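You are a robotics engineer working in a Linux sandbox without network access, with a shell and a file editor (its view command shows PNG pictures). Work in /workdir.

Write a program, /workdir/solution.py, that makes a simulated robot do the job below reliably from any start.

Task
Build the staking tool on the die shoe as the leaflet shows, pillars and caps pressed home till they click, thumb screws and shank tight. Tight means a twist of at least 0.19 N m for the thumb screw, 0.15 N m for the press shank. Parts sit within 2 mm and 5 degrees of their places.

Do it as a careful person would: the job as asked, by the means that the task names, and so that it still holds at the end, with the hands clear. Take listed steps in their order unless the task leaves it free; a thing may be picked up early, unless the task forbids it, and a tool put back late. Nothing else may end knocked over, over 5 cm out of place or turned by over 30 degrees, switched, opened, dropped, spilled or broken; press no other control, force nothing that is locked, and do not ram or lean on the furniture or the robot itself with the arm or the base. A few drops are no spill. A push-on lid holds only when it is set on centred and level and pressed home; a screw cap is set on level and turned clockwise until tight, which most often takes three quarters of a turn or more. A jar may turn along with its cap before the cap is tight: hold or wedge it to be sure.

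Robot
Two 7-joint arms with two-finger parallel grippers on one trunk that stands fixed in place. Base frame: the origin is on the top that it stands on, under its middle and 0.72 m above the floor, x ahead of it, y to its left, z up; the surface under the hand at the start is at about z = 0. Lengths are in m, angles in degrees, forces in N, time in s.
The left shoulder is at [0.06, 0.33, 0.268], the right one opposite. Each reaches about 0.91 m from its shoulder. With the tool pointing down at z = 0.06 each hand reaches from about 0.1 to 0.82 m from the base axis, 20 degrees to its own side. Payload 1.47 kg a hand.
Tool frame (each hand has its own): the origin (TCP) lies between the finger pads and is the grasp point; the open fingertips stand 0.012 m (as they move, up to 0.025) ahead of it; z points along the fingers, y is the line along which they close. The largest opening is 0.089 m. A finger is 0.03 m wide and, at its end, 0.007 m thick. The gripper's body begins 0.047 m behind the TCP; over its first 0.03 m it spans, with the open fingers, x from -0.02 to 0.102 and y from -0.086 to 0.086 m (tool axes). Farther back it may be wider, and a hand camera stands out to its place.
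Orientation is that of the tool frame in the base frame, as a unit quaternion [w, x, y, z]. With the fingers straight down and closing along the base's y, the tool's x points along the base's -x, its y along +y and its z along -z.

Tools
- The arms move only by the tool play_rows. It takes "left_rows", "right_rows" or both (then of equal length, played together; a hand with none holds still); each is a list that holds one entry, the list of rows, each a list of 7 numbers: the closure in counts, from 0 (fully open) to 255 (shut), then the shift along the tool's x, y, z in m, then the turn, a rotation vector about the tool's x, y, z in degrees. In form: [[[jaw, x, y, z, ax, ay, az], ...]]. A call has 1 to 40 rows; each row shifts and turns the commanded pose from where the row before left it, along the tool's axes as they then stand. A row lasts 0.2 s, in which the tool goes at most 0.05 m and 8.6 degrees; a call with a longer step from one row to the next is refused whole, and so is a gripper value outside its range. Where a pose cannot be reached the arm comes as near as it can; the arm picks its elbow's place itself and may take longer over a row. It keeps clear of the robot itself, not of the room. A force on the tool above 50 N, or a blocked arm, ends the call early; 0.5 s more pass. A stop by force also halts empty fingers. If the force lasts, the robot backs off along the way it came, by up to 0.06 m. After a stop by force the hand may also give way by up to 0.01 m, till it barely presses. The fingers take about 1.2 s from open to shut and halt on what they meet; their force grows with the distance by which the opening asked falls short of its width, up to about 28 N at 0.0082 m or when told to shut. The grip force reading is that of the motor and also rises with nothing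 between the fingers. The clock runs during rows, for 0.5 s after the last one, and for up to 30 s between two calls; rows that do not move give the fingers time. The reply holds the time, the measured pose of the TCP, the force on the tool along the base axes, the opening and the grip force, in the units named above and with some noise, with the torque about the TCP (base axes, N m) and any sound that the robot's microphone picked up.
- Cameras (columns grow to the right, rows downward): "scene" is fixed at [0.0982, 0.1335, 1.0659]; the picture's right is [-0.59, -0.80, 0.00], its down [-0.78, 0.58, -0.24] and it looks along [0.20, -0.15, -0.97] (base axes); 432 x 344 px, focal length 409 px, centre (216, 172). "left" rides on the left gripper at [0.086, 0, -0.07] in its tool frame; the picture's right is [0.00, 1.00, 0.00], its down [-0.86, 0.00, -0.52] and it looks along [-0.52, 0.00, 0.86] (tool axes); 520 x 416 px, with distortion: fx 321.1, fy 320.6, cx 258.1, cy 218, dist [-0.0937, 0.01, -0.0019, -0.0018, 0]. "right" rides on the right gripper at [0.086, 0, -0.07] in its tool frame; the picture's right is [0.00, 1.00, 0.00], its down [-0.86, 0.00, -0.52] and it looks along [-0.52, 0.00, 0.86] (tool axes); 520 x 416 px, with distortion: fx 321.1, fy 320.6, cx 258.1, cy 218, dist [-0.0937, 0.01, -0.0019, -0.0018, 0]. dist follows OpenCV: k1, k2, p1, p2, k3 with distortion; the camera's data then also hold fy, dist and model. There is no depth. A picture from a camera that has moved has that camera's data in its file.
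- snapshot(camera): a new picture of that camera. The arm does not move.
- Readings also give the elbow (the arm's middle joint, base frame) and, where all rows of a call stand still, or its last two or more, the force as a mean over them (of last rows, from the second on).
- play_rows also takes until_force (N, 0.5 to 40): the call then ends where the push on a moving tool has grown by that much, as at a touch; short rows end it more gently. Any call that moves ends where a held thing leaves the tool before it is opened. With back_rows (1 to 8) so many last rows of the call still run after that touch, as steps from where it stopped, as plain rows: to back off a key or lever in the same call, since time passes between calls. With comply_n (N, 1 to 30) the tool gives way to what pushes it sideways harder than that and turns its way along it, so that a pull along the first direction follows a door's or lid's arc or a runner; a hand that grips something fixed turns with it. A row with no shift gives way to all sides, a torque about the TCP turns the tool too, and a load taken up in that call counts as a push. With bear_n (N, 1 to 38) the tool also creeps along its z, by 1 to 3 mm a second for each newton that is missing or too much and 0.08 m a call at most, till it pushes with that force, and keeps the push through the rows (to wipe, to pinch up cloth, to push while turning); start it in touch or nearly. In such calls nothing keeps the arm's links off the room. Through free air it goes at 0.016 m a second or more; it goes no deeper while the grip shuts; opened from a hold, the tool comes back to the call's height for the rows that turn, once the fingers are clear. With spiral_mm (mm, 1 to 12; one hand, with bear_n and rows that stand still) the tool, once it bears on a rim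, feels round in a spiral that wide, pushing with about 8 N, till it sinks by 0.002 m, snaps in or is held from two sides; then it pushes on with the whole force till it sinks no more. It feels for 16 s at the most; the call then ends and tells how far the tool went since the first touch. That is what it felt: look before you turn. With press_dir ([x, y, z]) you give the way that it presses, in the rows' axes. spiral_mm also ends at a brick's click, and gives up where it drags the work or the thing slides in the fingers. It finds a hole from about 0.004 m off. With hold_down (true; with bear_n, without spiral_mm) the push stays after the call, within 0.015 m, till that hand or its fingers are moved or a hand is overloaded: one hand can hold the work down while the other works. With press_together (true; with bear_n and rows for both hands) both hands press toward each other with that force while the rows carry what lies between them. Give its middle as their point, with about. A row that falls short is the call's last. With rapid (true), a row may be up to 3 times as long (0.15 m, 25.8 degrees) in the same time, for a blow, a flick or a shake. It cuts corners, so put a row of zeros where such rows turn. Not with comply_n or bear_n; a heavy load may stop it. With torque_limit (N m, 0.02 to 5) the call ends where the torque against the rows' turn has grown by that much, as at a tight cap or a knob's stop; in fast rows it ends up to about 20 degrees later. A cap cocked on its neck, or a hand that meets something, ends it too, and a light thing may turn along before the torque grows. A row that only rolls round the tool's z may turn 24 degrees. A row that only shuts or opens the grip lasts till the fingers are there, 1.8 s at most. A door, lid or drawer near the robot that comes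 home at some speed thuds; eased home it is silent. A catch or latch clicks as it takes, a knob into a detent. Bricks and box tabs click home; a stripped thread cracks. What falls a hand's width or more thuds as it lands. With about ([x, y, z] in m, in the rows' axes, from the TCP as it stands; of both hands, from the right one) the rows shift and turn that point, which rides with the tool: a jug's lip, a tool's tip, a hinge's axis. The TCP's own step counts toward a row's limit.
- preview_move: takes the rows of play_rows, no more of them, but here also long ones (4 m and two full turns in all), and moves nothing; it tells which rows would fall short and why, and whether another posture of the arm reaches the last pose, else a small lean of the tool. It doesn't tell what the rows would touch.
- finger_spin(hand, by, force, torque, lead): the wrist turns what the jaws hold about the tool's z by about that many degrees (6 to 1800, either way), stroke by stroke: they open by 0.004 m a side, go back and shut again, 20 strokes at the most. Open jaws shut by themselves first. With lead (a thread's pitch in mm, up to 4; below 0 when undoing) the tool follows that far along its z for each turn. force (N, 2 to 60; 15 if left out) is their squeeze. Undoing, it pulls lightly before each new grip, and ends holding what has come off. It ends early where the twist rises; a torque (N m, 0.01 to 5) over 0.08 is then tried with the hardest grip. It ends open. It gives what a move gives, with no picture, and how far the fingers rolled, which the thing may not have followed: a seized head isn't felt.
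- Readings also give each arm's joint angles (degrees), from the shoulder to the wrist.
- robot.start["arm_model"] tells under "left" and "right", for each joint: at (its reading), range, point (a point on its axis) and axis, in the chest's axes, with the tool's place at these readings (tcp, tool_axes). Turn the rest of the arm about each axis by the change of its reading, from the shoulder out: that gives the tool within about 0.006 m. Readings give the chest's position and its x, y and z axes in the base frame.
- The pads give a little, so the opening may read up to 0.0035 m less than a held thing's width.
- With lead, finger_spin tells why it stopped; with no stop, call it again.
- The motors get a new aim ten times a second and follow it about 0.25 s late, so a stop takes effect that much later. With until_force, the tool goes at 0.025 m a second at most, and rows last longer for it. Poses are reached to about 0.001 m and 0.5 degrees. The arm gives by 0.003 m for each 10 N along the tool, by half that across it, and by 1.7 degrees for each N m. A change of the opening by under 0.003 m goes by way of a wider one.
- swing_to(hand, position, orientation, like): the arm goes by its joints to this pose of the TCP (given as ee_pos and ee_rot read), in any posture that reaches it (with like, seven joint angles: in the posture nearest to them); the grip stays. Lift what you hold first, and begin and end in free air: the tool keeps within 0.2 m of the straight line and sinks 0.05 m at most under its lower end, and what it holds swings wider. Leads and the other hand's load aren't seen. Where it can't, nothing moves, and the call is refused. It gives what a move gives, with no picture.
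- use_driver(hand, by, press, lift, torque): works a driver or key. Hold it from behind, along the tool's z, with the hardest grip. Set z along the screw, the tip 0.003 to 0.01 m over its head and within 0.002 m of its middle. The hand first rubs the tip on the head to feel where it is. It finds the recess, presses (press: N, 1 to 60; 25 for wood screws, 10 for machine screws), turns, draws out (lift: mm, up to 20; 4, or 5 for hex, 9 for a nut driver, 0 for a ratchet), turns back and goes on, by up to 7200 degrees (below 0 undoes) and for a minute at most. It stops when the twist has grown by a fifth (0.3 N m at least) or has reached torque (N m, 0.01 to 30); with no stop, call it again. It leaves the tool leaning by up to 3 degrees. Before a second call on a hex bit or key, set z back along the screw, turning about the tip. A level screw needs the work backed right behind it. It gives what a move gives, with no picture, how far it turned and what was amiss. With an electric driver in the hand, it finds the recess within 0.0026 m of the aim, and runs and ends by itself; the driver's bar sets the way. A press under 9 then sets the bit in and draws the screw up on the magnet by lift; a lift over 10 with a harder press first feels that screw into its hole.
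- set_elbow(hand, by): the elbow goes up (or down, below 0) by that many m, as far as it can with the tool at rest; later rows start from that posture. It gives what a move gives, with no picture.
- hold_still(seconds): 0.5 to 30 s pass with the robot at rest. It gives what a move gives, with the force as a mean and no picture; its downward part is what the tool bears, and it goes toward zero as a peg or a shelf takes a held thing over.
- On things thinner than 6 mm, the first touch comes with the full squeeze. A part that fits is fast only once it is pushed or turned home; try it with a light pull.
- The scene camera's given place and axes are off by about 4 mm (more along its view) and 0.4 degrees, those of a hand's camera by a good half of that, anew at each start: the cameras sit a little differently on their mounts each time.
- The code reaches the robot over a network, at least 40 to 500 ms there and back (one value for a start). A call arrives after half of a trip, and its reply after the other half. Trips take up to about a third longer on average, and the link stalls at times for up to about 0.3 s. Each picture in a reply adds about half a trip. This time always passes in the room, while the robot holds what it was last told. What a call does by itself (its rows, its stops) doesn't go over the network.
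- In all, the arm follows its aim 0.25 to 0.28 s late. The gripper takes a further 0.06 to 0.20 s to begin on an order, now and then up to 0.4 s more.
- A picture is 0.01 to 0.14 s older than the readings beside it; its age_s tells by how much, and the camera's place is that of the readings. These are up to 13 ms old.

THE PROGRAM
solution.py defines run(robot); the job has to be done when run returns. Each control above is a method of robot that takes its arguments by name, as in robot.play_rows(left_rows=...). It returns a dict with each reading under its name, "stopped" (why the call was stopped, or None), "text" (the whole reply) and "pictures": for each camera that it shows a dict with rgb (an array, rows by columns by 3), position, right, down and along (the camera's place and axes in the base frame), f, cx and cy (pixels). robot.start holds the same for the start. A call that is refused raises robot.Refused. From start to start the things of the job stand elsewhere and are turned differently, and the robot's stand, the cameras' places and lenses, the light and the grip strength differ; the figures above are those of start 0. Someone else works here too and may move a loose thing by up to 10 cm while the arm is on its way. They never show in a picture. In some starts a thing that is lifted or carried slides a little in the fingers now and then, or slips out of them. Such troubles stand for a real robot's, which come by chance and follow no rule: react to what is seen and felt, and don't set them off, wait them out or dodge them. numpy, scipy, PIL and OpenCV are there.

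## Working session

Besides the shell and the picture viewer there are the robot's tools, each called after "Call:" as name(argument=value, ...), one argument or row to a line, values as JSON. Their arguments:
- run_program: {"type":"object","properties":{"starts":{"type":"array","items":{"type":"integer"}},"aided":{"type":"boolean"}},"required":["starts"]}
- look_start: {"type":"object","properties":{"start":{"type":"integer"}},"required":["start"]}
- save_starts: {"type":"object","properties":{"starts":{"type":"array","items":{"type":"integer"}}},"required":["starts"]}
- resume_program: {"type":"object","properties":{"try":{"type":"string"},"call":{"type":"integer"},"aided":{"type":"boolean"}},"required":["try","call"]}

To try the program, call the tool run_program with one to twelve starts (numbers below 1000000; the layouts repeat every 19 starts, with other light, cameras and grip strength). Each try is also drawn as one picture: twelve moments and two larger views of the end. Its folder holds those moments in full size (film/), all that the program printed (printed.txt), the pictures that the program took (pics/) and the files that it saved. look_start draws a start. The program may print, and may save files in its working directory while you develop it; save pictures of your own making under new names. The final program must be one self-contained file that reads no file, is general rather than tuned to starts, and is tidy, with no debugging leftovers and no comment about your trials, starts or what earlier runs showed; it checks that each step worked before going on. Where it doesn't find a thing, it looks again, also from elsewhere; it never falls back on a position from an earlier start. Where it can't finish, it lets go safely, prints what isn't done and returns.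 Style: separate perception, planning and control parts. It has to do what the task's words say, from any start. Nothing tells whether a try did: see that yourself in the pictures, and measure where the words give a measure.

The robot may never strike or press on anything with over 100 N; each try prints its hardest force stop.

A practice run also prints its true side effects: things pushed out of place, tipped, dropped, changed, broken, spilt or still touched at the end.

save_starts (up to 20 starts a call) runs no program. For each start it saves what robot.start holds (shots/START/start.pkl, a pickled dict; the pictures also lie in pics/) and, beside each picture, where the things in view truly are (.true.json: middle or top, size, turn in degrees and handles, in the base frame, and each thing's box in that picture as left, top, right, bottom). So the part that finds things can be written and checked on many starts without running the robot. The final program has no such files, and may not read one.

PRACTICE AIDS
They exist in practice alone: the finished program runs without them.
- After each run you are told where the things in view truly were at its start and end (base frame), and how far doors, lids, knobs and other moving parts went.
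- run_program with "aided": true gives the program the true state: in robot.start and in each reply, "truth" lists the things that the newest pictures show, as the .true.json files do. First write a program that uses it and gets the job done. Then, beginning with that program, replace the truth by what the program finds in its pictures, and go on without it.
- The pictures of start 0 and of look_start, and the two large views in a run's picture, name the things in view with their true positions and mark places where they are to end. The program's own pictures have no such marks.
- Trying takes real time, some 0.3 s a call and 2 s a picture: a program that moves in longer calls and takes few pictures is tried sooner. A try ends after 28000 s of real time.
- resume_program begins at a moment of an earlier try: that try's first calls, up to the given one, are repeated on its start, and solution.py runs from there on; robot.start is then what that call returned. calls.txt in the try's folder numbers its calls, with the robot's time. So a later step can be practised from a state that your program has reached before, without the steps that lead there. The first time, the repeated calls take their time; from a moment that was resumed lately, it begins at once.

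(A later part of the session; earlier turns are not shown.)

```bash
cd /workdir; cat dev/src/00_head.py dev/src/10_shapes.py
```

```text
"""Builds the staking tool on the die shoe.

Perception fits models of the parts to the pictures of the two hand cameras. Planning picks
grasps, views and paths that keep the arms clear. Control carries them out under force guards.
The job runs through the leaflet's steps and checks each before the next.

Poses are 4x4 matrices in the base frame. Lengths are in metres and angles in degrees, but the
catalogue of shapes is written in millimetres.
"""
import functools
import itertools
from collections import namedtuple
from dataclasses import dataclass

import cv2
import numpy as np
from scipy.spatial import ConvexHull, cKDTree
from scipy.spatial.transform import Rotation

cv2.setNumThreads(1)

# ==================================================================================================
# Geometry
# ==================================================================================================

MM = 0.001
X, Y, Z = np.eye(3)


def unit(vectors):
    return vectors / np.maximum(np.linalg.norm(vectors, axis=-1, keepdims=True), 1e-12)


def pose(rotation=np.eye(3), position=np.zeros(3)):
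    """The pose, or stack of poses, with this rotation and position."""
    rotation, position = np.asarray(rotation), np.asarray(position)
    result = np.zeros(np.broadcast_shapes(rotation.shape[:-2], position.shape[:-1]) + (4, 4))
    result[..., :3, :3], result[..., :3, 3], result[..., 3, 3] = rotation, position, 1
    return result


def turn(axis, degrees):
    return pose(Rotation.from_rotvec(np.multiply.outer(degrees, axis), degrees=True).as_matrix())


def shift(vector):
    return pose(position=vector)


def inverse(frame):
    return pose(frame[:3, :3].T, -frame[:3, :3].T @ frame[:3, 3])


def transform(frames, points):
    return points @ np.swapaxes(frames[..., :3, :3], -1, -2) + frames[..., None, :3, 3]


def origin(frames):
    return frames[..., :3, 3]


def nudge(frames, twists):
    """Shifts frames by twists[:3] and turns them about their origins by twists[3:] (radians)."""
    turns = Rotation.from_rotvec(twists[..., 3:].reshape(-1, 3)).as_matrix()
    turns = turns.reshape(twists.shape[:-1] + (3, 3))
    return pose(turns @ frames[..., :3, :3], origin(frames) + twists[..., :3])


def twist_between(start, end):
    """The twist that nudges one frame onto another."""
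    rotation = Rotation.from_matrix(end[:3, :3] @ start[:3, :3].T)
    return np.r_[origin(end) - origin(start), rotation.as_rotvec()]


def angle_between(a, b):
    return np.degrees(np.arccos(np.clip(unit(a) @ unit(b), -1, 1)))


def around(point, reach):
    """The square region of the table about a point, as its low and high corner."""
    return np.array([point[:2] - reach, point[:2] + reach])


def midpoints(length, spacing):
    """Evenly spread fractions of a length, about this far apart."""
    count = max(1, round(length / spacing))
    return (np.arange(count) + 0.5) / count


def box_corners(xs, ys, zs):
    return np.array(list(itertools.product(xs, ys, zs)), float)


def ring(radius, height, count=14):
    angles = np.linspace(0, 2 * np.pi, count, endpoint=False)
    return np.c_[radius * np.cos(angles), radius * np.sin(angles), np.full(count, height)]


# ==================================================================================================
# Perception: the shapes of the things
# ==================================================================================================

MAT, BLACK, STEEL, GOLD, YELLOW, RED, BLUE, WOOD, PAPER, MOTLEY = range(10)

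STEEL_WEIGHT = 77000

Skin = namedtuple("Skin", "points normals areas colours")
Edges = namedtuple("Edges", "points spans")


class Solid:
    """A convex body of one colour."""

    def __init__(self, corners, colour=MOTLEY):
        self.corners, self.colour = corners, colour
        self.planes = np.unique(ConvexHull(corners).equations.round(6), axis=0)

    def depth_of(self, points):
        """How far inside it each point lies."""
        return -(points @ self.planes[:, :3].T + self.planes[:, 3]).max(axis=1)

    def cloud(self, spacing):
        """Points on its surface, about this far apart."""
        low, high = self.corners.min(axis=0), self.corners.max(axis=0)
        steps = [np.linspace(a, b, 2 + int((b - a) / spacing)) for a, b in zip(low, high)]
        points = np.stack(np.meshgrid(*steps), axis=-1).reshape(-1, 3)
        heights = points @ self.planes[:, :3].T + self.planes[:, 3]
        points = points - heights.max(axis=1)[:, None] * self.planes[heights.argmax(axis=1), :3]
        return points[(np.abs(heights.max(axis=1)) < 0.6 * spacing) & (self.depth_of(points) > -MM)]


class Shape:
    """A rigid shape about its middle, with z up as it stands in the finished tool.

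    skin and edges are the samples by which pictures are judged, solids serve to draw it, and cloud to
    keep clear of it. flank is what a finger can press on along y, as rows of (x, z, half width).
    rests are the ways in which it can lie on a flat surface, and twins the turns that leave it alike.
    """

    def __init__(self, name, solids, skin, edges, cloud, flank, volumes, rests, reversible):
        self.name, self.solids, self.cloud, self.flank, self.rests = name, solids, cloud, flank, rests
        self.twins = np.array([np.eye(4), turn(Z, 180)] + [turn(X, 180), turn(Y, 180)] * reversible)
        self.weight = STEEL_WEIGHT * volumes.sum()
        self.balance = np.average(flank[:, :2], axis=0, weights=volumes)
        self.skin = Skin(*(np.array(column) for column in zip(*skin)))
        self.edges = Edges(*(np.array(column) for column in zip(*edges)))
        self.colours = np.unique(self.skin.colours)
        hull = ConvexHull(np.vstack([solid.corners for solid in solids]).round(4))
        self.corners, self.mean_area = hull.points[hull.vertices], hull.area / 4
        self.size = np.ptp(self.corners, axis=0)
        self.radius = np.linalg.norm(self.corners, axis=1).max()

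    def side_rests(self):
        """The rests on its side that it can be tipped into about its y axis."""
        return [rest for rest in self.rests if abs(rest[2, 0]) > 0.9][:1]

    def depth_below(self, frames):
        """How far the shape's lowest point lies under its middle."""
        return -(frames[..., 2, :3] @ self.corners.T).min(axis=-1)


class Turned(Shape):
    """A body of revolution, from its profile: (radius, height, colour of the next stretch).

    Its samples are laid out for an eye on the +x side; it is spun so as to face each camera.
    """

    SIGHT_STEP = 5

    def __init__(self, name, profile, rests, reversible=False):
        outline = np.array([corner[:2] for corner in profile], float) * MM
        outline[:, 1] -= outline[:, 1].max() / 2
        spacing = np.sqrt(outline[:, 0].max() * np.ptp(outline[:, 1])) / 4.5
        solids, skin, edges, cloud, flank = [], [], [], [], []
        for (r0, z0), (r1, z1), (_, _, tint) in zip(outline, outline[1:], profile):
            length = np.hypot(r1 - r0, z1 - z0)
            outward, upward = (z1 - z0) / length, (r0 - r1) / length
            step = spacing if abs(outward) > 0.5 else min(spacing, max(r0, r1) / 2.5)
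            for part in midpoints(length, step):
                r, z = r0 + part * (r1 - r0), z0 + part * (z1 - z0)
                spokes = ring(1, 0, max(8, round(2 * np.pi * r / step)))
                area = 2 * np.pi * r * length / len(midpoints(length, step)) / len(spokes)
                skin += [(r * spoke + z * Z, outward * spoke + upward * Z, area, tint)
                         for spoke in spokes if outward * spoke[0] > -0.1 or abs(upward) > 0.3]
            for part in np.linspace(0, 1, 2 + int(length / (4 * MM))):
                r = r0 + part * (r1 - r0)
                cloud.append(ring(r, z0 + part * (z1 - z0), 4 + int(r / MM)))
            if z1 > z0:
                solids.append(Solid(np.vstack([ring(r0, z0), ring(r1, z1)]), tint))
                flank += [(0, z0 + part * (z1 - z0), r0 + part * (r1 - r0)) for part in midpoints(z1 - z0, MM)]
            if z1 - z0 > 3 * MM:
                parts = midpoints(length, spacing * 0.8)
                edges += [((0, side * (r0 + part * (r1 - r0)), z0 + part * (z1 - z0)),
                           np.array([0, side * (r1 - r0), z1 - z0]) / len(parts))
                          for part in parts for side in (-1, 1)]
        for r, z in np.unique(outline[outline[:, 0] > 0], axis=0):
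            spokes = ring(1, 0, 16)
            edges += [(r * spoke + z * Z, np.cross(Z, spoke) * r * np.pi / 8) for spoke in spokes]
        flank = np.array(flank)
        super().__init__(name, solids, skin, edges, np.vstack(cloud), flank, np.pi * flank[:, 2] ** 2 * MM,
                         [turn(Y, tilt) for tilt in rests], reversible)
        self.skin_sights = self._sights(outline, self.skin.points)
        self.edge_sights = self._sights(outline, self.edges.points)

    def _sights(self, outline, points):
        """For each point and each bearing in the xz plane: does the body leave the view free?"""
        cell, middle = 0.1 * MM, 1000
        body = np.zeros((2 * middle, middle), np.uint8)
        cv2.fillPoly(body, [np.round(outline / cell + [0, middle]).astype(np.int32)], 1)
        body = cv2.erode(body, np.ones((7, 7), np.uint8))
        bearings = np.radians(np.arange(-180, 181, self.SIGHT_STEP))
        ways = np.c_[np.cos(bearings), 0 * bearings, np.sin(bearings)]
        free = np.ones((len(points), len(ways)), bool)
        for distance in np.geomspace(1 * MM, 50 * MM, 24):
            probes = (points[:, None] + distance * ways) / cell
            free &= body[(probes[..., 2] + middle).astype(int),
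                         np.hypot(probes[..., 0], probes[..., 1]).astype(int)] == 0
        return free

    def yaws(self, rest):
        """The turns about the vertical in which to look for it."""
        return np.arange(0, 360, 360 if abs(rest[2, 2]) > 0.99 else 18)

    def face(self, frames, eye):
        """The frames to use for this eye, and which skin and edge samples it can see in them."""
        local = np.einsum("nji,nj->ni", frames[:, :3, :3], eye - origin(frames))
        aside = np.hypot(local[:, 0], local[:, 1])

        def seen(points, sights):
            bearing = np.degrees(np.arctan2(local[:, 2:] - points[:, 2], aside[:, None] - points[:, 0]))
            return sights[np.arange(len(points)), ((bearing + 180) / self.SIGHT_STEP + 0.5).astype(int)]

        spun = frames @ turn(Z, np.degrees(np.arctan2(local[:, 1], local[:, 0])))
        return spun, seen(self.skin.points, self.skin_sights), seen(self.edges.points, self.edge_sights)


class Block(Shape):
    """A cuboid with round marks, (x, y, diameter, colour), on its top and bottom faces."""

    def __init__(self, name, size, colour, rests, top=(), bottom=(), prop=(), reversible=False):
        half = np.array(size) * MM / 2
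        spacing = np.sqrt(half[0] * half[1]) / 4
        solids = [Solid(np.vstack([box_corners(*np.outer(half, [-1, 1])), *np.multiply(prop, MM)]), colour)]
        skin, edges, borders = [], [], []
        for a, side in itertools.product(range(3), (-1, 1)):
            b, c = (a + 1) % 3, (a + 2) % 3
            normal, across, along = side * np.eye(3)[a], np.eye(3)[b], np.eye(3)[c]
            marks = {1: top, -1: bottom}[side] if a == 2 else ()
            points = self._grid(half, normal, b, c, spacing)
            skin += [(point, normal, 4 * half[b] * half[c] / len(points), colour) for point in points
                     if all(np.hypot(*(point[:2] / MM - mark[:2])) > mark[2] / 2 + 1 for mark in marks)]
            parts = midpoints(2 * half[c], spacing * 0.7)
            for brink, part in itertools.product((-across, across), parts):
                edges.append(((normal + brink + (2 * part - 1) * along) * half, 2 * half * along / len(parts)))
                borders.append((normal, brink))
            for number, (x, y, diameter, tint) in enumerate(marks):
                centre, r = np.array([x * MM, y * MM, side * half[2]]), diameter * MM / 2
                proud = side * (number + 1) * 0.02 * MM
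                solids.append(Solid(centre + np.vstack([ring(r, 0), ring(r, proud)]), tint))
                if tint not in (colour, MOTLEY):
                    skin += [(centre + spot, normal, np.pi * r * r / 2, tint) for spot in ring(r * 0.83 if r > 5 * MM else r / 3, 0, 6)]
                for spoke in ring(1, 0, 12):
                    edges.append((centre + r * spoke, np.cross(Z, spoke) * r * np.pi / 6))
                    borders.append((normal, normal))
        flank = self._grid(half, Y, 0, 2, 2 * MM)[:, [0, 2, 1]]
        super().__init__(name, solids, skin, edges, solids[0].cloud(max(4 * MM, spacing / 5)), flank,
                         np.full(len(flank), 8 * half.prod() / len(flank)), rests, reversible)
        self.borders = np.array(borders)

    @staticmethod
    def _grid(half, normal, b, c, spacing):
        steps = [midpoints(2 * half[k], spacing) for k in (b, c)]
        points = np.tile(normal, (len(steps[0]) * len(steps[1]), 1))
        points[:, [b, c]] = 2 * np.array(list(itertools.product(*steps))) - 1
        return points * half

    def yaws(self, rest):
        return np.arange(0, 180, 7.5)

    def face(self, frames, eye):
        local = np.einsum("nji,nj->ni", frames[:, :3, :3], eye - origin(frames))
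        rays = local[:, None] - self.edges.points
        facing = np.einsum("nek,ejk->nej", rays, self.borders).max(axis=2) > 0
        return frames, np.ones((len(frames), len(self.skin.points)), bool), facing


class Easel(Block):
    """A board that leans back on a prop and faces the robot."""

    def yaws(self, rest):
        return np.arange(-110, -69, 10)


def holes(diameter, colour, *spots):
    return [(x, y, diameter, colour) for x, y in spots]


def pair(offset):
    return (-offset, 0), (offset, 0)


FLAT = [np.eye(4)]
ANY_FACE = [np.eye(4), turn(X, 180), turn(X, 90), turn(Y, 90)]

DOWEL = Turned("dowel pin", [(0, 0, STEEL), (3, 0, STEEL), (4, 1.5, STEEL), (4, 28.5, STEEL),
                             (3, 30, STEEL), (0, 30, STEEL)], (0, 90), reversible=True)
POST = Turned("stop post", [(0, 0, STEEL), (6, 0, STEEL), (6, 41, YELLOW), (7.5, 41, YELLOW),
                            (7.5, 58, YELLOW), (0, 58, YELLOW)], (0, 88, 180))
PILLAR = Turned("guide pillar", [(0, 0, STEEL), (6.5, 0, STEEL), (8, 2.5, STEEL), (8, 89.5, STEEL),
                                 (6.5, 92, STEEL), (0, 92, STEEL)], (0, 90), reversible=True)
SPRING = Turned("die spring", [(8.5, 0, BLUE), (12.7, 0, BLUE), (12.7, 48, BLUE), (8.5, 48, BLUE),
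                               (8.5, 0, BLUE)], (0, 90), reversible=True)
PUNCH = Turned("staking punch", [(0, 0, STEEL), (1.5, 0, STEEL), (3, 5, STEEL), (3, 35, BLACK),
                                 (5, 35, BLACK), (5, 44, BLACK), (0, 44, BLACK)], (0, 86, 180))
SCREW = Turned("thumb screw", [(0, 0, STEEL), (3, 0, STEEL), (3, 21, GOLD), (6, 21, GOLD), (6, 29, GOLD),
                               (12, 29, GOLD), (12, 39, GOLD), (0, 39, GOLD)], (0, 72, 90, 180))
SHANK = Turned("press shank", [(0, 0, STEEL), (5, 0, STEEL), (5, 7, STEEL), (12.5, 7, STEEL),
                               (12.5, 11, STEEL), (10, 11, STEEL), (10, 38, STEEL), (12, 38, STEEL),
                               (12, 55, STEEL), (0, 55, STEEL)], (0, 90, 180))
CAP = Turned("pillar cap", [(0, 11, BLACK), (8, 11, BLACK), (8, 0, BLACK), (12, 0, BLACK),
                            (12, 15, BLACK), (0, 15, BLACK)], (0, 90, 180))

ANVIL_HOLES = holes(8.4, BLACK, *pair(23))
ANVIL = Block("anvil block", (68, 40, 16), BLACK, ANY_FACE,
              top=ANVIL_HOLES + holes(7.6, STEEL, *pair(7)), bottom=ANVIL_HOLES)
PLATE_HOLES = holes(24, GOLD, *pair(72)) + holes(16.6, MOTLEY, *pair(72)) + holes(6.4, MOTLEY, *pair(33), *pair(7))
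PLATE = Block("punch plate", (176, 44, 12), STEEL, FLAT, top=PLATE_HOLES, bottom=PLATE_HOLES, reversible=True)
BACKING_HOLES = holes(7, MOTLEY, *pair(33))
BACKING = Block("backing plate", (96, 44, 16), RED, ANY_FACE,
                top=BACKING_HOLES + holes(10.5, MOTLEY, (0, 0)),
                bottom=BACKING_HOLES + holes(12, MOTLEY, *pair(9)))

SHOE = Block("die shoe", (190, 90, 20), STEEL, FLAT,
             top=holes(12, MOTLEY, *pair(23)) + holes(16, MOTLEY, *pair(47)) + holes(20, MOTLEY, *pair(72))
             + holes(11, MOTLEY, *itertools.product((-85, 85), (-35, 35))))
RACK = Block("rack", (225, 160, 20), WOOD, [np.eye(4), turn(Z, 180)],
             top=holes(16.6, MOTLEY, (-85, 55), (-35, 55)) + holes(12.6, MOTLEY, (20, 55), (70, 55))
             + holes(8.6, MOTLEY, (-85, 0), (-42, 0)) + holes(10.6, MOTLEY, (85, 0))
             + holes(6.6, MOTLEY, (0, 0), (42, 0), (20, -55), (80, -55))
             + holes(7, MOTLEY, *itertools.product((-105, 105), (-73, 73))))
LEAFLET = Easel("leaflet", (420, 326, 2), PAPER, [turn(X, 54)], prop=[(-210, -50, -155), (210, -50, -155)])


@dataclass(eq=False)
class Thing:
    """A shape at a pose."""
    shape: Shape
    frame: np.ndarray

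    @property
    def position(self):
        return origin(self.frame)

    @property
    def axis(self):
        return self.frame[:3, 2]

    def cloud(self):
        return transform(self.frame, self.shape.cloud)

    def bounds(self):
        corners = transform(self.frame, self.shape.corners)
        return np.array([corners.min(axis=0), corners.max(axis=0)])

    def overlaps(self, other):
        """Whether a good share of it lies inside the other thing."""
        points = transform(inverse(other.frame) @ self.frame, 0.8 * self.shape.cloud)
        return np.mean(np.max([solid.depth_of(points) for solid in other.shape.solids], axis=0) > 0) > 0.2
```

```bash
cd /workdir; cat dev/src/15_body.py dev/src/20_vision.py
```

```text
# ==================================================================================================
# The robot's own shape
# ==================================================================================================

DOWN = pose(np.diag([-1.0, 1, -1]))
FULL_OPENING = 0.089
CAMERA_IN_TOOL = pose(np.array([[0, 1, 0], [-0.855, 0, -0.5187], [-0.5187, 0, 0.855]]).T, [0.086, 0, -0.07])


def tip_reach(opening):
    """How far the fingertips stand ahead of the TCP; the linkage carries them forward as they shut."""
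    return np.sqrt(0.055 ** 2 - (0.0355 - (FULL_OPENING - opening) / 2) ** 2) - 0.030


def hand_boxes(opening):
    """The hand as boxes in the tool frame, rows of (low corner, high corner), from the fingertips back.

    The hand is alike on both sides of its xz plane, so one finger stands for both.
    """
    inner, tip = opening / 2 / MM, tip_reach(opening) / MM
    return np.array([((-15, inner, tip - 12), (15, inner + 7, tip)),
                     ((-15, inner, tip - 38), (15, inner + 11, tip - 12)),
                     ((-16, inner, tip - 56), (16, inner + 19, tip - 38)),
                     ((-18, -inner, -80), (18, min(inner + 54, 87), tip - 54)),
                     ((-22, -56, -80), (36, 56, -47)), ((-40, -56, -160), (42, 56, -77)),
                     ((70, -17, -105), (116, 17, -62)), ((36, -17, -135), (100, 17, -95))]) * MM


def hand_corners(boxes):
    """The corners of each box, and of its mirror image."""
    corners = np.array([box_corners(*box.T) for box in boxes])
    return np.concatenate([corners, corners * [1, -1, 1]])


def trunk_solids(shoulders):
    """The columns under the shoulders, and the foot and bracket of the post between them."""
    columns = [np.vstack([ring(0.069, 0), ring(0.069, shoulder[2] + 0.05)]) + shoulder * [1, 1, 0]
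               for shoulder in shoulders]
    post = [np.vstack([ring(0.058, 0), ring(0.058, 0.06)]), box_corners((-0.1, 0.065), (-0.028, 0.028), (0.06, 0.105))]
    return [Solid(corners) for corners in columns + post]


class Chain:
    """The kinematics of one arm, for many postures at once. Joint angles are in radians."""

    LINK_RADII = np.array([0.075, 0.07, 0.055, 0.05])
    AGILITY = np.array([1, 1, 0.35, 1, 1, 1, 1])

    def __init__(self, start, side):
        model, chest = start["arm_model"][side], np.array(start["chest position"])
        self.reference, self.limits = np.radians(model["at"]), np.radians(model["range"])
        self.pivots, self.axes = np.array(model["point"]) + chest, unit(np.array(model["axis"]))
        self.tool = pose(np.array(model["tool_axes"]).T, np.array(model["tcp"]) + chest)
        self.shoulder = self.pivots[1]
        self.crosses = np.cross(np.eye(3), self.axes[:, None])

    def forward(self, postures):
        """The tool's frames, and the joints' pivots and axes."""
        angles = (postures - self.reference)[..., None, None]
        turns = np.eye(3) + np.sin(angles) * self.crosses + (1 - np.cos(angles)) * (self.crosses @ self.crosses)
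        moves = pose(turns, self.pivots - (turns @ self.pivots[..., None])[..., 0])
        frames = np.stack(list(itertools.accumulate(np.moveaxis(moves, -3, 0), np.matmul)), axis=-3)
        pivots = (frames[..., :3, :3] @ self.pivots[..., None])[..., 0] + origin(frames)
        return frames[..., -1, :, :] @ self.tool, pivots, (frames[..., :3, :3] @ self.axes[..., None])[..., 0]

    def upright(self, frames):
        """Elbow-up postures that face the frames, from which to solve for them."""
        heading = transform(frames, -0.25 * Z[None])[:, 0] - self.shoulder
        postures = np.tile([0, 0, 0, 2, 0, 1.14, 0], (len(frames), 1))
        postures[:, 0] = np.arctan2(heading[:, 1], heading[:, 0]) * np.sign(self.axes[0, 2])
        tools, _, axes = self.forward(postures)
        error = Rotation.from_matrix(frames[:, :3, :3] @ np.swapaxes(tools[:, :3, :3], 1, 2)).as_quat(canonical=True)
        postures[:, 6] = 2 * np.arctan2((error[:, :3] * axes[:, 6]).sum(axis=1), error[:, 3])
        return postures

    def solve(self, frames, postures):
        """Postures near the given ones that bring the tool to the frames, and whether they do."""
        for _ in range(30):
            tools, pivots, axes = self.forward(postures)
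            turns = Rotation.from_matrix(frames[:, :3, :3] @ np.swapaxes(tools[:, :3, :3], 1, 2)).as_rotvec()
            misses = np.c_[origin(frames) - origin(tools), 0.3 * turns]
            if np.abs(misses).max() < 0.2 * MM:
                break
            slopes = np.dstack([np.cross(axes, origin(tools)[:, None] - pivots), 0.3 * axes]) * self.AGILITY[:, None]
            normal = np.swapaxes(slopes, 1, 2) @ slopes + 1e-4 * np.eye(6)
            steps = (slopes @ np.linalg.solve(normal, misses[..., None]))[..., 0] * self.AGILITY
            postures = postures + steps / np.maximum(1, np.abs(steps).max(axis=1, keepdims=True) / 0.25)
        return (postures + np.pi) % (2 * np.pi) - np.pi, np.abs(misses).max(axis=1) < MM

    def spine(self, postures):
        """Points along the arm from the shoulder to the back of the hand, joined by its links."""
        tool, pivots, _ = self.forward(postures)
        back = transform(tool, np.array([[0, 0, -0.26], [0, 0, -0.16]]))
        return np.concatenate([pivots[..., [1, 3, 5], :], back], axis=-2)

    def links(self, posture):
        """The arm as solids."""
        ball = np.vstack([np.eye(3), -np.eye(3), unit(box_corners(*[(-1, 1)] * 3))])
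        spine = self.spine(posture)
        return [Solid(np.vstack([a + radius * ball, b + radius * ball]))
                for a, b, radius in zip(spine, spine[1:], self.LINK_RADII)]

# ==================================================================================================
# Perception: cameras and pictures
# ==================================================================================================

WIDTH, HEIGHT, FOCAL = 572, 464, 320.0
PRINCIPAL = np.array([WIDTH - 1, HEIGHT - 1]) / 2
MAT_COLOUR = np.array([49.0, 100.0, 79.0])

# Ranges of red/green, blue/green and green relative to the mat, in a picture balanced on the mat.
COLOUR_RANGES = {
    MAT: [((0.38, 0.64), (0.74, 0.86), (0.45, 1.5))],
    BLACK: [((0.85, 1.08), (0.92, 1.10), (0.05, 0.88)), ((0.45, 1.0), (0.75, 1.05), (0.05, 0.34))],
    STEEL: [((0.86, 1.05), (0.91, 1.04), (0.80, 4.0))],
    GOLD: [((0.68, 1.36), (0.14, 0.55), (0.40, 4.0))],
    YELLOW: [((1.05, 1.30), (0.12, 0.38), (0.75, 4.0))],
    RED: [((1.40, 3.60), (0.68, 1.02), (0.12, 1.6))],
    BLUE: [((0.30, 0.85), (1.25, 2.80), (0.08, 1.5))],
    WOOD: [((0.97, 1.16), (0.67, 0.81), (0.45, 3.0))],
    PAPER: [((0.95, 1.08), (0.88, 1.03), (1.10, 4.0))],
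}
DARK_FLOOR = 6.0
COLOUR_LOW, COLOUR_STEP, COLOUR_BINS = np.array([-1.4, -2.0, -2.6]), np.array([0.04, 0.04, 0.2]), (72, 76, 21)


def colour_table():
    """For each named colour and each colour code: how well they agree, from 0 to 1."""
    codes = np.indices(COLOUR_BINS).reshape(3, -1).T
    values = COLOUR_LOW + (codes + 0.5) * COLOUR_STEP

    def within(ranges):
        low, high = np.log(ranges).T
        beyond = np.maximum(0, np.maximum(low - values, values - high)) / [0.08, 0.06, 0.22]
        return np.exp(-0.5 * (beyond ** 2).sum(axis=1))

    table = [np.max([within(ranges) for ranges in COLOUR_RANGES[colour]], axis=0) for colour in range(MOTLEY)]
    return np.array(table + [1 - within(COLOUR_RANGES[MAT][0])], np.float32)


AGREEMENT = colour_table()


class Camera:
    """A hand camera: its lens, its colour balance, the error of its mount and that of its arm."""

    def __init__(self, picture):
        lens = np.array([[picture["f"], 0, picture["cx"]], [0, picture["fy"], picture["cy"]], [0, 0, 1]])
        ideal = np.array([[FOCAL, 0, PRINCIPAL[0]], [0, FOCAL, PRINCIPAL[1]], [0, 0, 1]])
        self.maps = cv2.initUndistortRectifyMap(lens, np.array(picture["dist"]), None, ideal,
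                                                (WIDTH, HEIGHT), cv2.CV_32FC1)
        rows, columns = picture["rgb"].shape[:2]
        u, v = (part[::2, ::2] for part in self.maps)
        self.blind = (u < 3) | (u > columns - 4) | (v < 3) | (v > rows - 4)
        self.mount, self.bias = np.eye(4), np.zeros(3)
        self.mat_colours = []

    def balance(self, rgb):
        """Gains that bring the mat, as this camera has seen it so far, to its standard colour."""
        pixels = rgb[::4, ::4].reshape(-1, 3).astype(float)
        red, green, blue = pixels.T
        mat = pixels[(green > 30) & (red < 0.72 * green) & (blue < 0.98 * green) & (blue > 0.55 * green)]
        if len(mat) > 0.1 * len(pixels):
            self.mat_colours.append(np.median(mat, axis=0))
        return MAT_COLOUR / np.median(self.mat_colours or [MAT_COLOUR], axis=0)


class View:
    """One picture, with maps of its colours and edges and a drawing of what is known to be in it."""

    RAYS = np.dstack([(np.indices((HEIGHT, WIDTH))[::-1, ::2, ::2].transpose(1, 2, 0) + 0.5 - PRINCIPAL) / FOCAL,
                      np.ones((HEIGHT // 2, WIDTH // 2))]).astype(np.float32)

    def __init__(self, picture, camera, robot_solids):
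        self.camera, self.robot_solids = camera, robot_solids
        axes = np.column_stack([picture["right"], picture["down"], picture["along"]])
        self.nominal = pose(Rotation.from_matrix(axes).as_matrix(), picture["position"])
        self.image = cv2.remap(picture["rgb"], *camera.maps, cv2.INTER_CUBIC, borderMode=cv2.BORDER_REPLICATE)
        self.gains = camera.balance(picture["rgb"]).astype(np.float32)
        balanced = cv2.GaussianBlur(np.minimum(self.image * self.gains, 255 * self.gains.min()), (0, 0), 0.7)
        self.codes = self._colour_codes(balanced)
        self.edges = self._edge_map(balanced)
        self.depth = self.expected = None

    @staticmethod
    def _colour_codes(balanced):
        red, green, blue = cv2.split(np.log(balanced + DARK_FLOOR))
        mat = np.log(MAT_COLOUR + DARK_FLOOR)
        values = (red - green, blue - green, green - mat[1])
        bins = [np.clip((value - low) / step, 0, count - 1).astype(np.int32)
                for value, low, step, count in zip(values, COLOUR_LOW, COLOUR_STEP, COLOUR_BINS)]
        return np.ravel_multi_index(bins, COLOUR_BINS).astype(np.int32)

    @staticmethod
    def _edge_map(balanced):
        """Thin edges of like strength, as cosine and sine of twice the angle of their normals."""
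        tones = cv2.GaussianBlur(np.sqrt(balanced + DARK_FLOOR), (0, 0), 0.6)
        dx, dy = (cv2.Sobel(tones, cv2.CV_32F, *order, scale=1 / 8) for order in ((1, 0), (0, 1)))
        channels = np.ones((1, 3), np.float32)
        cosine, sine = cv2.transform(dx * dx - dy * dy, channels), cv2.transform(2 * dx * dy, channels)
        power = cv2.magnitude(cosine, sine)
        scale = 127 / (cv2.dilate(power, np.ones((5, 5), np.uint8)) + 0.03)
        return cv2.merge([cosine * scale, sine * scale]).astype(np.int8)

    @property
    def frame(self):
        return shift(self.camera.bias) @ self.nominal @ self.camera.mount

    @staticmethod
    def pixels(points):
        """Where points given in the camera's frame appear."""
        return FOCAL * points[..., :2] / np.maximum(points[..., 2:], 0.01) + PRINCIPAL

    def project(self, points):
        local = transform(inverse(self.frame), points)
        return self.pixels(local), local[..., 2]

    def look_up(self, points, tolerance):
        """Pixel indices of points in the camera's frame, and whether nothing known hides them."""
        spots = self.pixels(points) + 0.5
        columns = np.clip(spots[..., 0], 0, WIDTH - 1).astype(np.intp)
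        rows = np.clip(spots[..., 1], 0, HEIGHT - 1).astype(np.intp)
        coarse = (rows >> 1) * (WIDTH // 2) + (columns >> 1)
        free = (points[..., 2] < self.depth.take(coarse) + tolerance) & (points[..., 2] > 0.03)
        return rows * WIDTH + columns, coarse, free

    def draw(self, things):
        """Draws the robot and these things afresh as what the picture is expected to show."""
        self.depth = np.full(self.camera.blind.shape, 9, np.float32)
        self.expected = np.full(self.camera.blind.shape, MAT, np.uint8)
        for solid in self.robot_solids:
            self._draw_solid(solid, np.eye(4))
        self.depth = cv2.erode(self.depth, np.ones((3, 3), np.uint8))
        self.expected[self.depth < 9] = MOTLEY
        self.depth[self.camera.blind] = -1
        self.depth[[0, -1]] = self.depth[:, [0, -1]] = -1
        for thing in things:
            self.add(thing)

    def add(self, thing):
        for solid in thing.shape.solids:
            self._draw_solid(solid, thing.frame)

    def _draw_solid(self, solid, frame):
        placed = inverse(self.frame) @ frame
        corners = transform(placed, solid.corners)
        if corners[:, 2].max() < 0.02:
            return
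        spots = np.clip(self.pixels(corners) / 2, 0, [WIDTH // 2, HEIGHT // 2])
        (left, top), (right, bottom) = spots.min(axis=0).astype(int), np.ceil(spots.max(axis=0)).astype(int)
        if left == right or top == bottom:
            return
        window = np.s_[top:bottom + 1, left:right + 1]
        normals = solid.planes[:, :3] @ placed[:3, :3].T
        gaps = (normals @ origin(placed) - solid.planes[:, 3]).astype(np.float32)
        slopes = np.tensordot(normals.astype(np.float32), self.RAYS[window], (1, 2))
        crossings = gaps[:, None, None] / np.where(slopes == 0, np.float32(1e-9), slopes)
        enter = np.where(slopes < 0, crossings, -9).max(axis=0)
        leave = np.where(slopes >= 0, crossings, 9).min(axis=0)
        hit = (enter > 0.02) & (enter < leave) & (enter < self.depth[window])
        self.depth[window][hit], self.expected[window][hit] = enter[hit], solid.colour

    def unexplained(self, colour):
        """Half-size map of how much better a colour suits each pixel than what is expected there."""
        codes = self.codes[::2, ::2]
        return (AGREEMENT[colour].take(codes) - AGREEMENT[self.expected, codes]) * (self.depth > 0)


class Grid:
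    """Square cells over a region of the table, which is given by its low and high corner."""

    def __init__(self, region, cell):
        self.low, self.cell = np.array(region[0]), cell
        self.size = tuple(int(length / cell) + 1 for length in np.subtract(region[1], region[0]))

    def points(self, cells, height):
        return np.c_[self.low + cells * self.cell, np.full(len(cells), height)]

    def gather(self, views, maps, height):
        """The sum of the views' half-size maps over each cell at a height, and how many see it."""
        total, number = np.zeros((2, *self.size), np.float32)
        rows, columns = (np.arange(count, dtype=np.float32) for count in self.size)
        lens = np.array([[FOCAL / 2, 0, PRINCIPAL[0] / 2], [0, FOCAL / 2, PRINCIPAL[1] / 2], [0, 0, 1]])
        cells = np.array([[0, self.cell, self.low[0]], [self.cell, 0, self.low[1]], [0, 0, height], [0, 0, 1]])
        for view, values in zip(views, maps):
            plane = (lens @ inverse(view.frame)[:3] @ cells).astype(np.float32)
            shown, limit = (cv2.warpPerspective(image, plane, self.size[::-1], flags=cv2.WARP_INVERSE_MAP)
                            for image in (values, view.depth))
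            depth = np.add.outer(plane[2, 1] * rows + plane[2, 2], plane[2, 0] * columns)
            seen = (depth > 0.03) & (depth < limit + 4 * MM)
            total += shown * seen
            number += seen
        return total, number


# ==================================================================================================
# Perception: fitting shapes to pictures
# ==================================================================================================

Fit = namedtuple("Fit", "frame merit quality")

ON_SURFACE = np.diag([1.0, 1, 0, 0, 0, 1])
UP_AND_DOWN = np.diag([0.2, 0.2, 1, 0, 0, 0])
ANY_WAY = np.eye(6)
COMPASS = ring(1, 0, 12)[:, :2].astype(np.float32)


def evidence(shape, frames, views):
    """How much the views speak for the shape at each frame, and how much of it they could see.

    Colours count where they differ from what would be seen without it, edges where they run as its
    own do. Steel that mirrors the table has no colour of its own. A full view counts about 1.
    """
    support, cover = np.zeros((2, len(frames)))
    for view in views:
        spots, depths = view.project(origin(frames))
        margin = FOCAL * shape.radius / np.maximum(depths, 0.01)
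        near = (np.abs(spots - PRINCIPAL) < PRINCIPAL + margin[:, None]).all(axis=1) & (depths > 0)
        if not near.any():
            continue
        camera = inverse(view.frame)
        spun, skin_seen, edges_seen = shape.face(frames[near], origin(view.frame))
        placed = (camera @ spun).astype(np.float32)
        rotations = np.swapaxes(placed[:, :3, :3], 1, 2)
        for gain, weight in (_skin_evidence(shape, view, placed, rotations, skin_seen, camera[:3, 2]),
                             _edge_evidence(shape, view, placed, rotations, edges_seen)):
            support[near] += (gain * weight).sum(axis=1) / 2
            cover[near] += weight.sum(axis=1) / 2
        support[near] -= _overflow(shape, view, placed)
    return support, cover


def _skin_evidence(shape, view, placed, rotations, seen, up):
    skin = shape.skin
    points = transform(placed, skin.points.astype(np.float32))
    normals = skin.normals.astype(np.float32) @ rotations
    toward = -points / np.sqrt(np.einsum("nmk,nmk->nm", points, points))[..., None]
    facing = np.einsum("nmk,nmk->nm", normals, toward)
    mirrors_table = (skin.colours == STEEL) & (2 * facing * (normals @ up) - toward @ up < 0.2)
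    fine, coarse, free = view.look_up(points, 2 * MM)
    codes = view.codes.take(fine)
    own, other = AGREEMENT[skin.colours, codes], AGREEMENT[view.expected.take(coarse), codes]
    weight = np.maximum(facing, 0) * (seen & free & ~mirrors_table) * (skin.areas / shape.mean_area)
    return own * (2 - other) - 1, weight


def _overflow(shape, view, placed):
    """The share of the shape's outline beyond which one of its colours goes on unexplained."""
    corners = transform(placed, shape.corners.astype(np.float32))
    rim = np.take_along_axis(corners, (view.pixels(corners) @ COMPASS.T).argmax(axis=1)[..., None], axis=1)
    rim[..., :2] += COMPASS * (1 * MM + 3.5 * rim[..., 2:] / FOCAL)
    sides = np.roll(rim, -1, axis=1) - rim
    fine, coarse, free = view.look_up(rim + np.multiply.outer([0.125, 0.375, 0.625, 0.875], sides), 2 * MM)
    codes = view.codes.take(fine)
    own = np.max([AGREEMENT[colour].take(codes) for colour in shape.colours], axis=0)
    strange = np.maximum(own - AGREEMENT[view.expected.take(coarse), codes], 0) * free
    lengths = np.linalg.norm(sides[..., :2], axis=2)
    return (strange.mean(axis=0) * lengths).sum(axis=1) / lengths.sum(axis=1)


def _edge_samples(shape, placed, rotations):
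    """The edge samples in the camera's frame, and their spans across the line of sight."""
    points = transform(placed, shape.edges.points.astype(np.float32))
    spans = shape.edges.spans.astype(np.float32) @ rotations
    return points, spans[..., :2] - points[..., :2] * (spans[..., 2:] / np.maximum(points[..., 2:], 0.01))


def _edge_evidence(shape, view, placed, rotations, seen):
    points, spans = _edge_samples(shape, placed, rotations)
    fine, _, free = view.look_up(points, 2 * MM)
    du, dv = spans[..., 0], spans[..., 1]
    length = np.hypot(du, dv) + 1e-9
    edges = view.edges.reshape(-1, 2).take(fine, axis=0)
    match = (edges[..., 0] * (dv * dv - du * du) - edges[..., 1] * (2 * du * dv)) / (127 * length * length)
    return 2 * np.maximum(match, 0) - 0.35, length * (seen & free) / (6 * np.sqrt(shape.mean_area))


def climb(shape, frames, views, freedom, reach, rng, tries=14):
    """Improves each frame by random steps that shrink from the given reach to a millimetre."""
    lever = np.repeat([1, 1.2 / shape.radius], 3)
    support = evidence(shape, frames, views)[0]
    for size in np.geomspace(reach, 1 * MM, np.linalg.matrix_rank(freedom) + 1):
        steps = (rng.normal(size=(len(frames), tries, 6)) @ freedom.T) * lever * size
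        trials = nudge(frames[:, None], steps * rng.uniform(0.2, 1, (len(frames), tries, 1)))
        scores = evidence(shape, trials.reshape(-1, 4, 4), views)[0].reshape(len(frames), tries)
        best = np.arange(len(frames)), scores.argmax(axis=1)
        frames = np.where((scores[best] > support)[:, None, None], trials[best], frames)
        support = np.maximum(scores[best], support)
    return frames


def edge_equations(shape, frame, view, reach, tolerance=2 * MM):
    """Matches the shape's edges with the picture's, up to reach pixels off.

    Returns weighted linear equations for a nudge of the shape and for a change of the camera's mount
    and bias, and the misses in pixels that they are to make good.
    """
    camera = view.frame
    spun, _, seen = shape.face(frame[None], origin(camera))
    placed = inverse(camera) @ spun
    points, spans = (array[0] for array in _edge_samples(shape, placed, np.swapaxes(placed[:, :3, :3], 1, 2)))
    keep = seen[0] & view.look_up(points, tolerance)[2]
    points, spans = points[keep], spans[keep]
    if not len(points):
        return np.zeros((0, 6)), np.zeros((0, 9)), np.zeros(0)
    normals = unit(spans[:, ::-1] * [-1, 1])
    offsets = np.arange(-reach - 1.5, reach + 1.6, 0.5)
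    spots = (view.pixels(points)[:, None] + offsets[:, None] * normals[:, None]).astype(np.float32)
    along = (normals[:, None, ::-1] * [-1, 1]).astype(np.float32)
    lines = sum(cv2.remap(view.image, spots + step * along, None, cv2.INTER_CUBIC) * view.gains for step in (-1, 0, 1))
    slopes = np.linalg.norm(lines[:, 4:] + lines[:, 3:-1] - lines[:, 1:-3] - lines[:, :-4], axis=2) / 9
    before, middle, after = slopes[:, :-2], slopes[:, 1:-1], slopes[:, 2:]
    offsets = offsets[3:-3]
    appeal = np.sqrt(middle) * ((middle >= before) & (middle > after)) / (1 + (1.5 * offsets / reach) ** 2)
    best = np.arange(len(points)), appeal.argmax(axis=1)
    bend = np.minimum(before[best] - 2 * middle[best] + after[best], -1e-6)
    misses = offsets[best[1]] + np.clip(0.25 * (before[best] - after[best]) / bend, -0.25, 0.25)
    extent = FOCAL * np.linalg.norm(spans, axis=1) / points[:, 2]
    weights = (appeal[best] > 0) * middle[best] ** 2 / (middle[best] ** 2 + 16) * np.minimum(extent / 8, 1)
    weights = np.sqrt(weights) / (1 + (2.5 * misses / reach) ** 2)
    pulls = FOCAL * np.c_[normals, -(normals * points[:, :2]).sum(axis=1) / points[:, 2]] / points[:, 2:]
    turns = np.cross(points - origin(placed[0]), pulls)
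    for_shape = np.c_[pulls @ camera[:3, :3].T, turns @ camera[:3, :3].T]
    for_camera = -np.c_[pulls, np.cross(points, pulls), for_shape[:, :3]]
    return for_shape * weights[:, None], for_camera * weights[:, None], misses * weights


def refine(shape, frame, views, freedom, doubt=3 * MM):
    """Settles a frame that is nearly right on the edges in the views, and rates it."""
    spread = freedom * np.repeat([doubt, doubt / shape.radius], 3)[:, None]
    moved = np.zeros(6)
    for reach in (4, 3, 2, 2, 1.5):
        equations = [edge_equations(shape, nudge(frame, spread @ moved), view, reach) for view in views]
        slopes = np.vstack([equation[0] for equation in equations]) @ spread
        misses = np.concatenate([equation[2] for equation in equations])
        moved = moved + np.linalg.solve(slopes.T @ slopes + np.eye(6), slopes.T @ misses - moved)
    return rate(shape, nudge(frame, spread @ moved), views)


def rate(shape, frame, views):
    support, cover = (value[0] for value in evidence(shape, frame[None], views))
    return Fit(frame, support - 0.15 * cover, support / (cover + 0.1))


def sweep(shape, rest, lift, grid, plan):
    """For each cell of the grid, the best frame of the shape resting there, and a rough score.

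    The score sets what is seen of the shape from above against the margin around it.
    plan(colour, layer) gives the unexplained colour of each cell, so many cells above the table.
    """
    laid = shift(Z * (lift + shape.depth_below(rest))) @ rest
    spun, seen, _ = shape.face(laid[None], Z)
    points, upward = transform(spun[0], shape.skin.points), shape.skin.normals @ spun[0, 2, :3]
    top = seen[0] & (upward > 0.5)
    points, weights = points[top], (upward * shape.skin.areas)[top]
    layers = np.c_[shape.skin.colours[top], np.round((points[:, 2].max() - points[:, 2]) / (4 * grid.cell))]
    outline = transform(laid, shape.corners)[:, :2]
    rim = outline[(outline @ COMPASS.T).argmax(axis=0)] + COMPASS * (2 * MM + grid.cell)
    sides = np.roll(rim, -1, axis=0) - rim
    margin = (rim + np.multiply.outer(midpoints(6, 1), sides)).reshape(-1, 2)
    lengths = np.tile(np.linalg.norm(sides, axis=1), 6)
    beside = layers[cKDTree(points[:, :2]).query(margin)[1]]
    terms = []
    for layer in np.unique(layers, axis=0):
        inside, outside = (layers == layer).all(axis=1), (beside == layer).all(axis=1)
        if weights[inside].sum() > 0.05 * weights.sum():
            terms.append((plan(int(layer[0]), round(points[inside, 2].mean() / grid.cell)),
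                          np.vstack([points[inside, :2], margin[outside]]),
                          np.r_[weights[inside] / weights.sum(), -1.3 * lengths[outside] / lengths.sum()]))
    yaws = shape.yaws(rest)
    half = int(np.linalg.norm(margin, axis=1).max() / grid.cell) + 2
    scores = np.zeros((len(yaws), *grid.size), np.float32)
    for (score, spin), (colours, spots, shares) in itertools.product(zip(scores, turn(Z, yaws)), terms):
        kernel = np.zeros((2 * half + 1, 2 * half + 1), np.float32)
        np.add.at(kernel, tuple(np.round(spots @ spin[:2, :2].T / grid.cell).astype(int).T + half), shares)
        score += cv2.filter2D(colours, -1, kernel, borderType=cv2.BORDER_CONSTANT)
    best = scores.max(axis=0)
    peaks = np.nonzero((best > 0.05) & (best == cv2.dilate(best, np.ones((5, 5), np.uint8))))
    return shift(grid.points(np.transpose(peaks), 0)) @ turn(Z, yaws[scores[:, *peaks].argmax(axis=0)]) @ laid, best[peaks]


def distinct(shape, frames, support, count):
    """The best supported frames that are not much alike."""
    marks = transform(frames, np.array([Z if isinstance(shape, Turned) else X + Y, np.zeros(3)]) * shape.radius)
    chosen, left = [], support > 0
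    while left.any() and len(chosen) < count:
        chosen.append(np.where(left, support, -np.inf).argmax())
        left &= np.linalg.norm(marks - marks[chosen[-1]], axis=2).max(axis=1) > 0.6 * shape.radius
    return frames[chosen]


def search(shape, views, surfaces, rests, freedom, count, rng):
    """Fits of the shape to what is unexplained on some surfaces, (region, height) each. Best first."""
    cell = np.clip(shape.radius / 14, 2 * MM, 8 * MM)
    maps = {colour: [view.unexplained(colour) for view in views] for colour in shape.colours}
    found = []
    for region, lift in surfaces:
        grid = Grid(region, cell)

        @functools.cache
        def plan(colour, layer):
            total, number = grid.gather(views, maps[colour], layer * cell)
            return np.maximum(total / (number + 0.3), 0)

        found += [sweep(shape, rest, lift, grid, plan) for rest in rests]
    frames = distinct(shape, *map(np.concatenate, zip(*found)), 20 + 10 * count)
    for keep, reach in ((4 + 3 * count, 2 * cell), (2 + 2 * count, cell)):
        if len(frames):
            frames = distinct(shape, frames, 9 + evidence(shape, frames, views)[0], keep)
            frames = climb(shape, frames, views, freedom, reach, rng)
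    return sorted((refine(shape, frame, views, freedom) for frame in frames), key=lambda fit: -fit.merit)


def calibrate(things, views, rng):
    """Adjusts the cameras' errors and the places of things on the table until all edges agree."""
    cameras = list(dict.fromkeys(view.camera for view in views))
    first = 9 * len(cameras)
    stiffness = np.tile(np.repeat([3 * MM, np.radians(0.3), 0.5 * MM], 3), len(cameras)) ** -2
    sightings = [(view, entry) for view, entry in itertools.product(views, enumerate(things))
                 if evidence(entry[1].shape, entry[1].frame[None], [view])[1] > 0.3]
    for leap, reach in ((6 * MM, 4), (3 * MM, 3), (0, 3), (0, 3), (0, 2), (0, 2), (0, 1.5), (0, 1.5)):
        errors = np.concatenate([np.r_[twist_between(np.eye(4), camera.mount), camera.bias] for camera in cameras])
        normal = np.diag(np.r_[stiffness, np.ones(3 * len(things))])
        wanted = np.r_[-stiffness * errors, np.zeros(3 * len(things))]
        for view, (number, thing) in sightings:
            frame = climb(thing.shape, thing.frame[None], [view], ON_SURFACE, leap, rng, 30)[0] if leap else thing.frame
            for_shape, for_camera, misses = edge_equations(thing.shape, frame, view, reach)
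            misses = misses + for_shape @ twist_between(thing.frame, frame)
            slopes = np.c_[for_camera, for_shape[:, [0, 1, 5]]]
            unknowns = np.r_[9 * cameras.index(view.camera) + np.arange(9), first + 3 * number + np.arange(3)]
            normal[np.ix_(unknowns, unknowns)] += slopes.T @ slopes
            wanted[unknowns] += slopes.T @ misses
        steps = np.linalg.solve(normal, wanted)
        for camera, step in zip(cameras, steps[:first].reshape(-1, 9)):
            camera.mount, camera.bias = camera.mount @ nudge(np.eye(4), step[:6]), camera.bias + step[6:]
        for thing, (dx, dy, spin) in zip(things, steps[first:].reshape(-1, 3)):
            thing.frame = nudge(thing.frame, np.array([dx, dy, 0, 0, 0, spin]))
```

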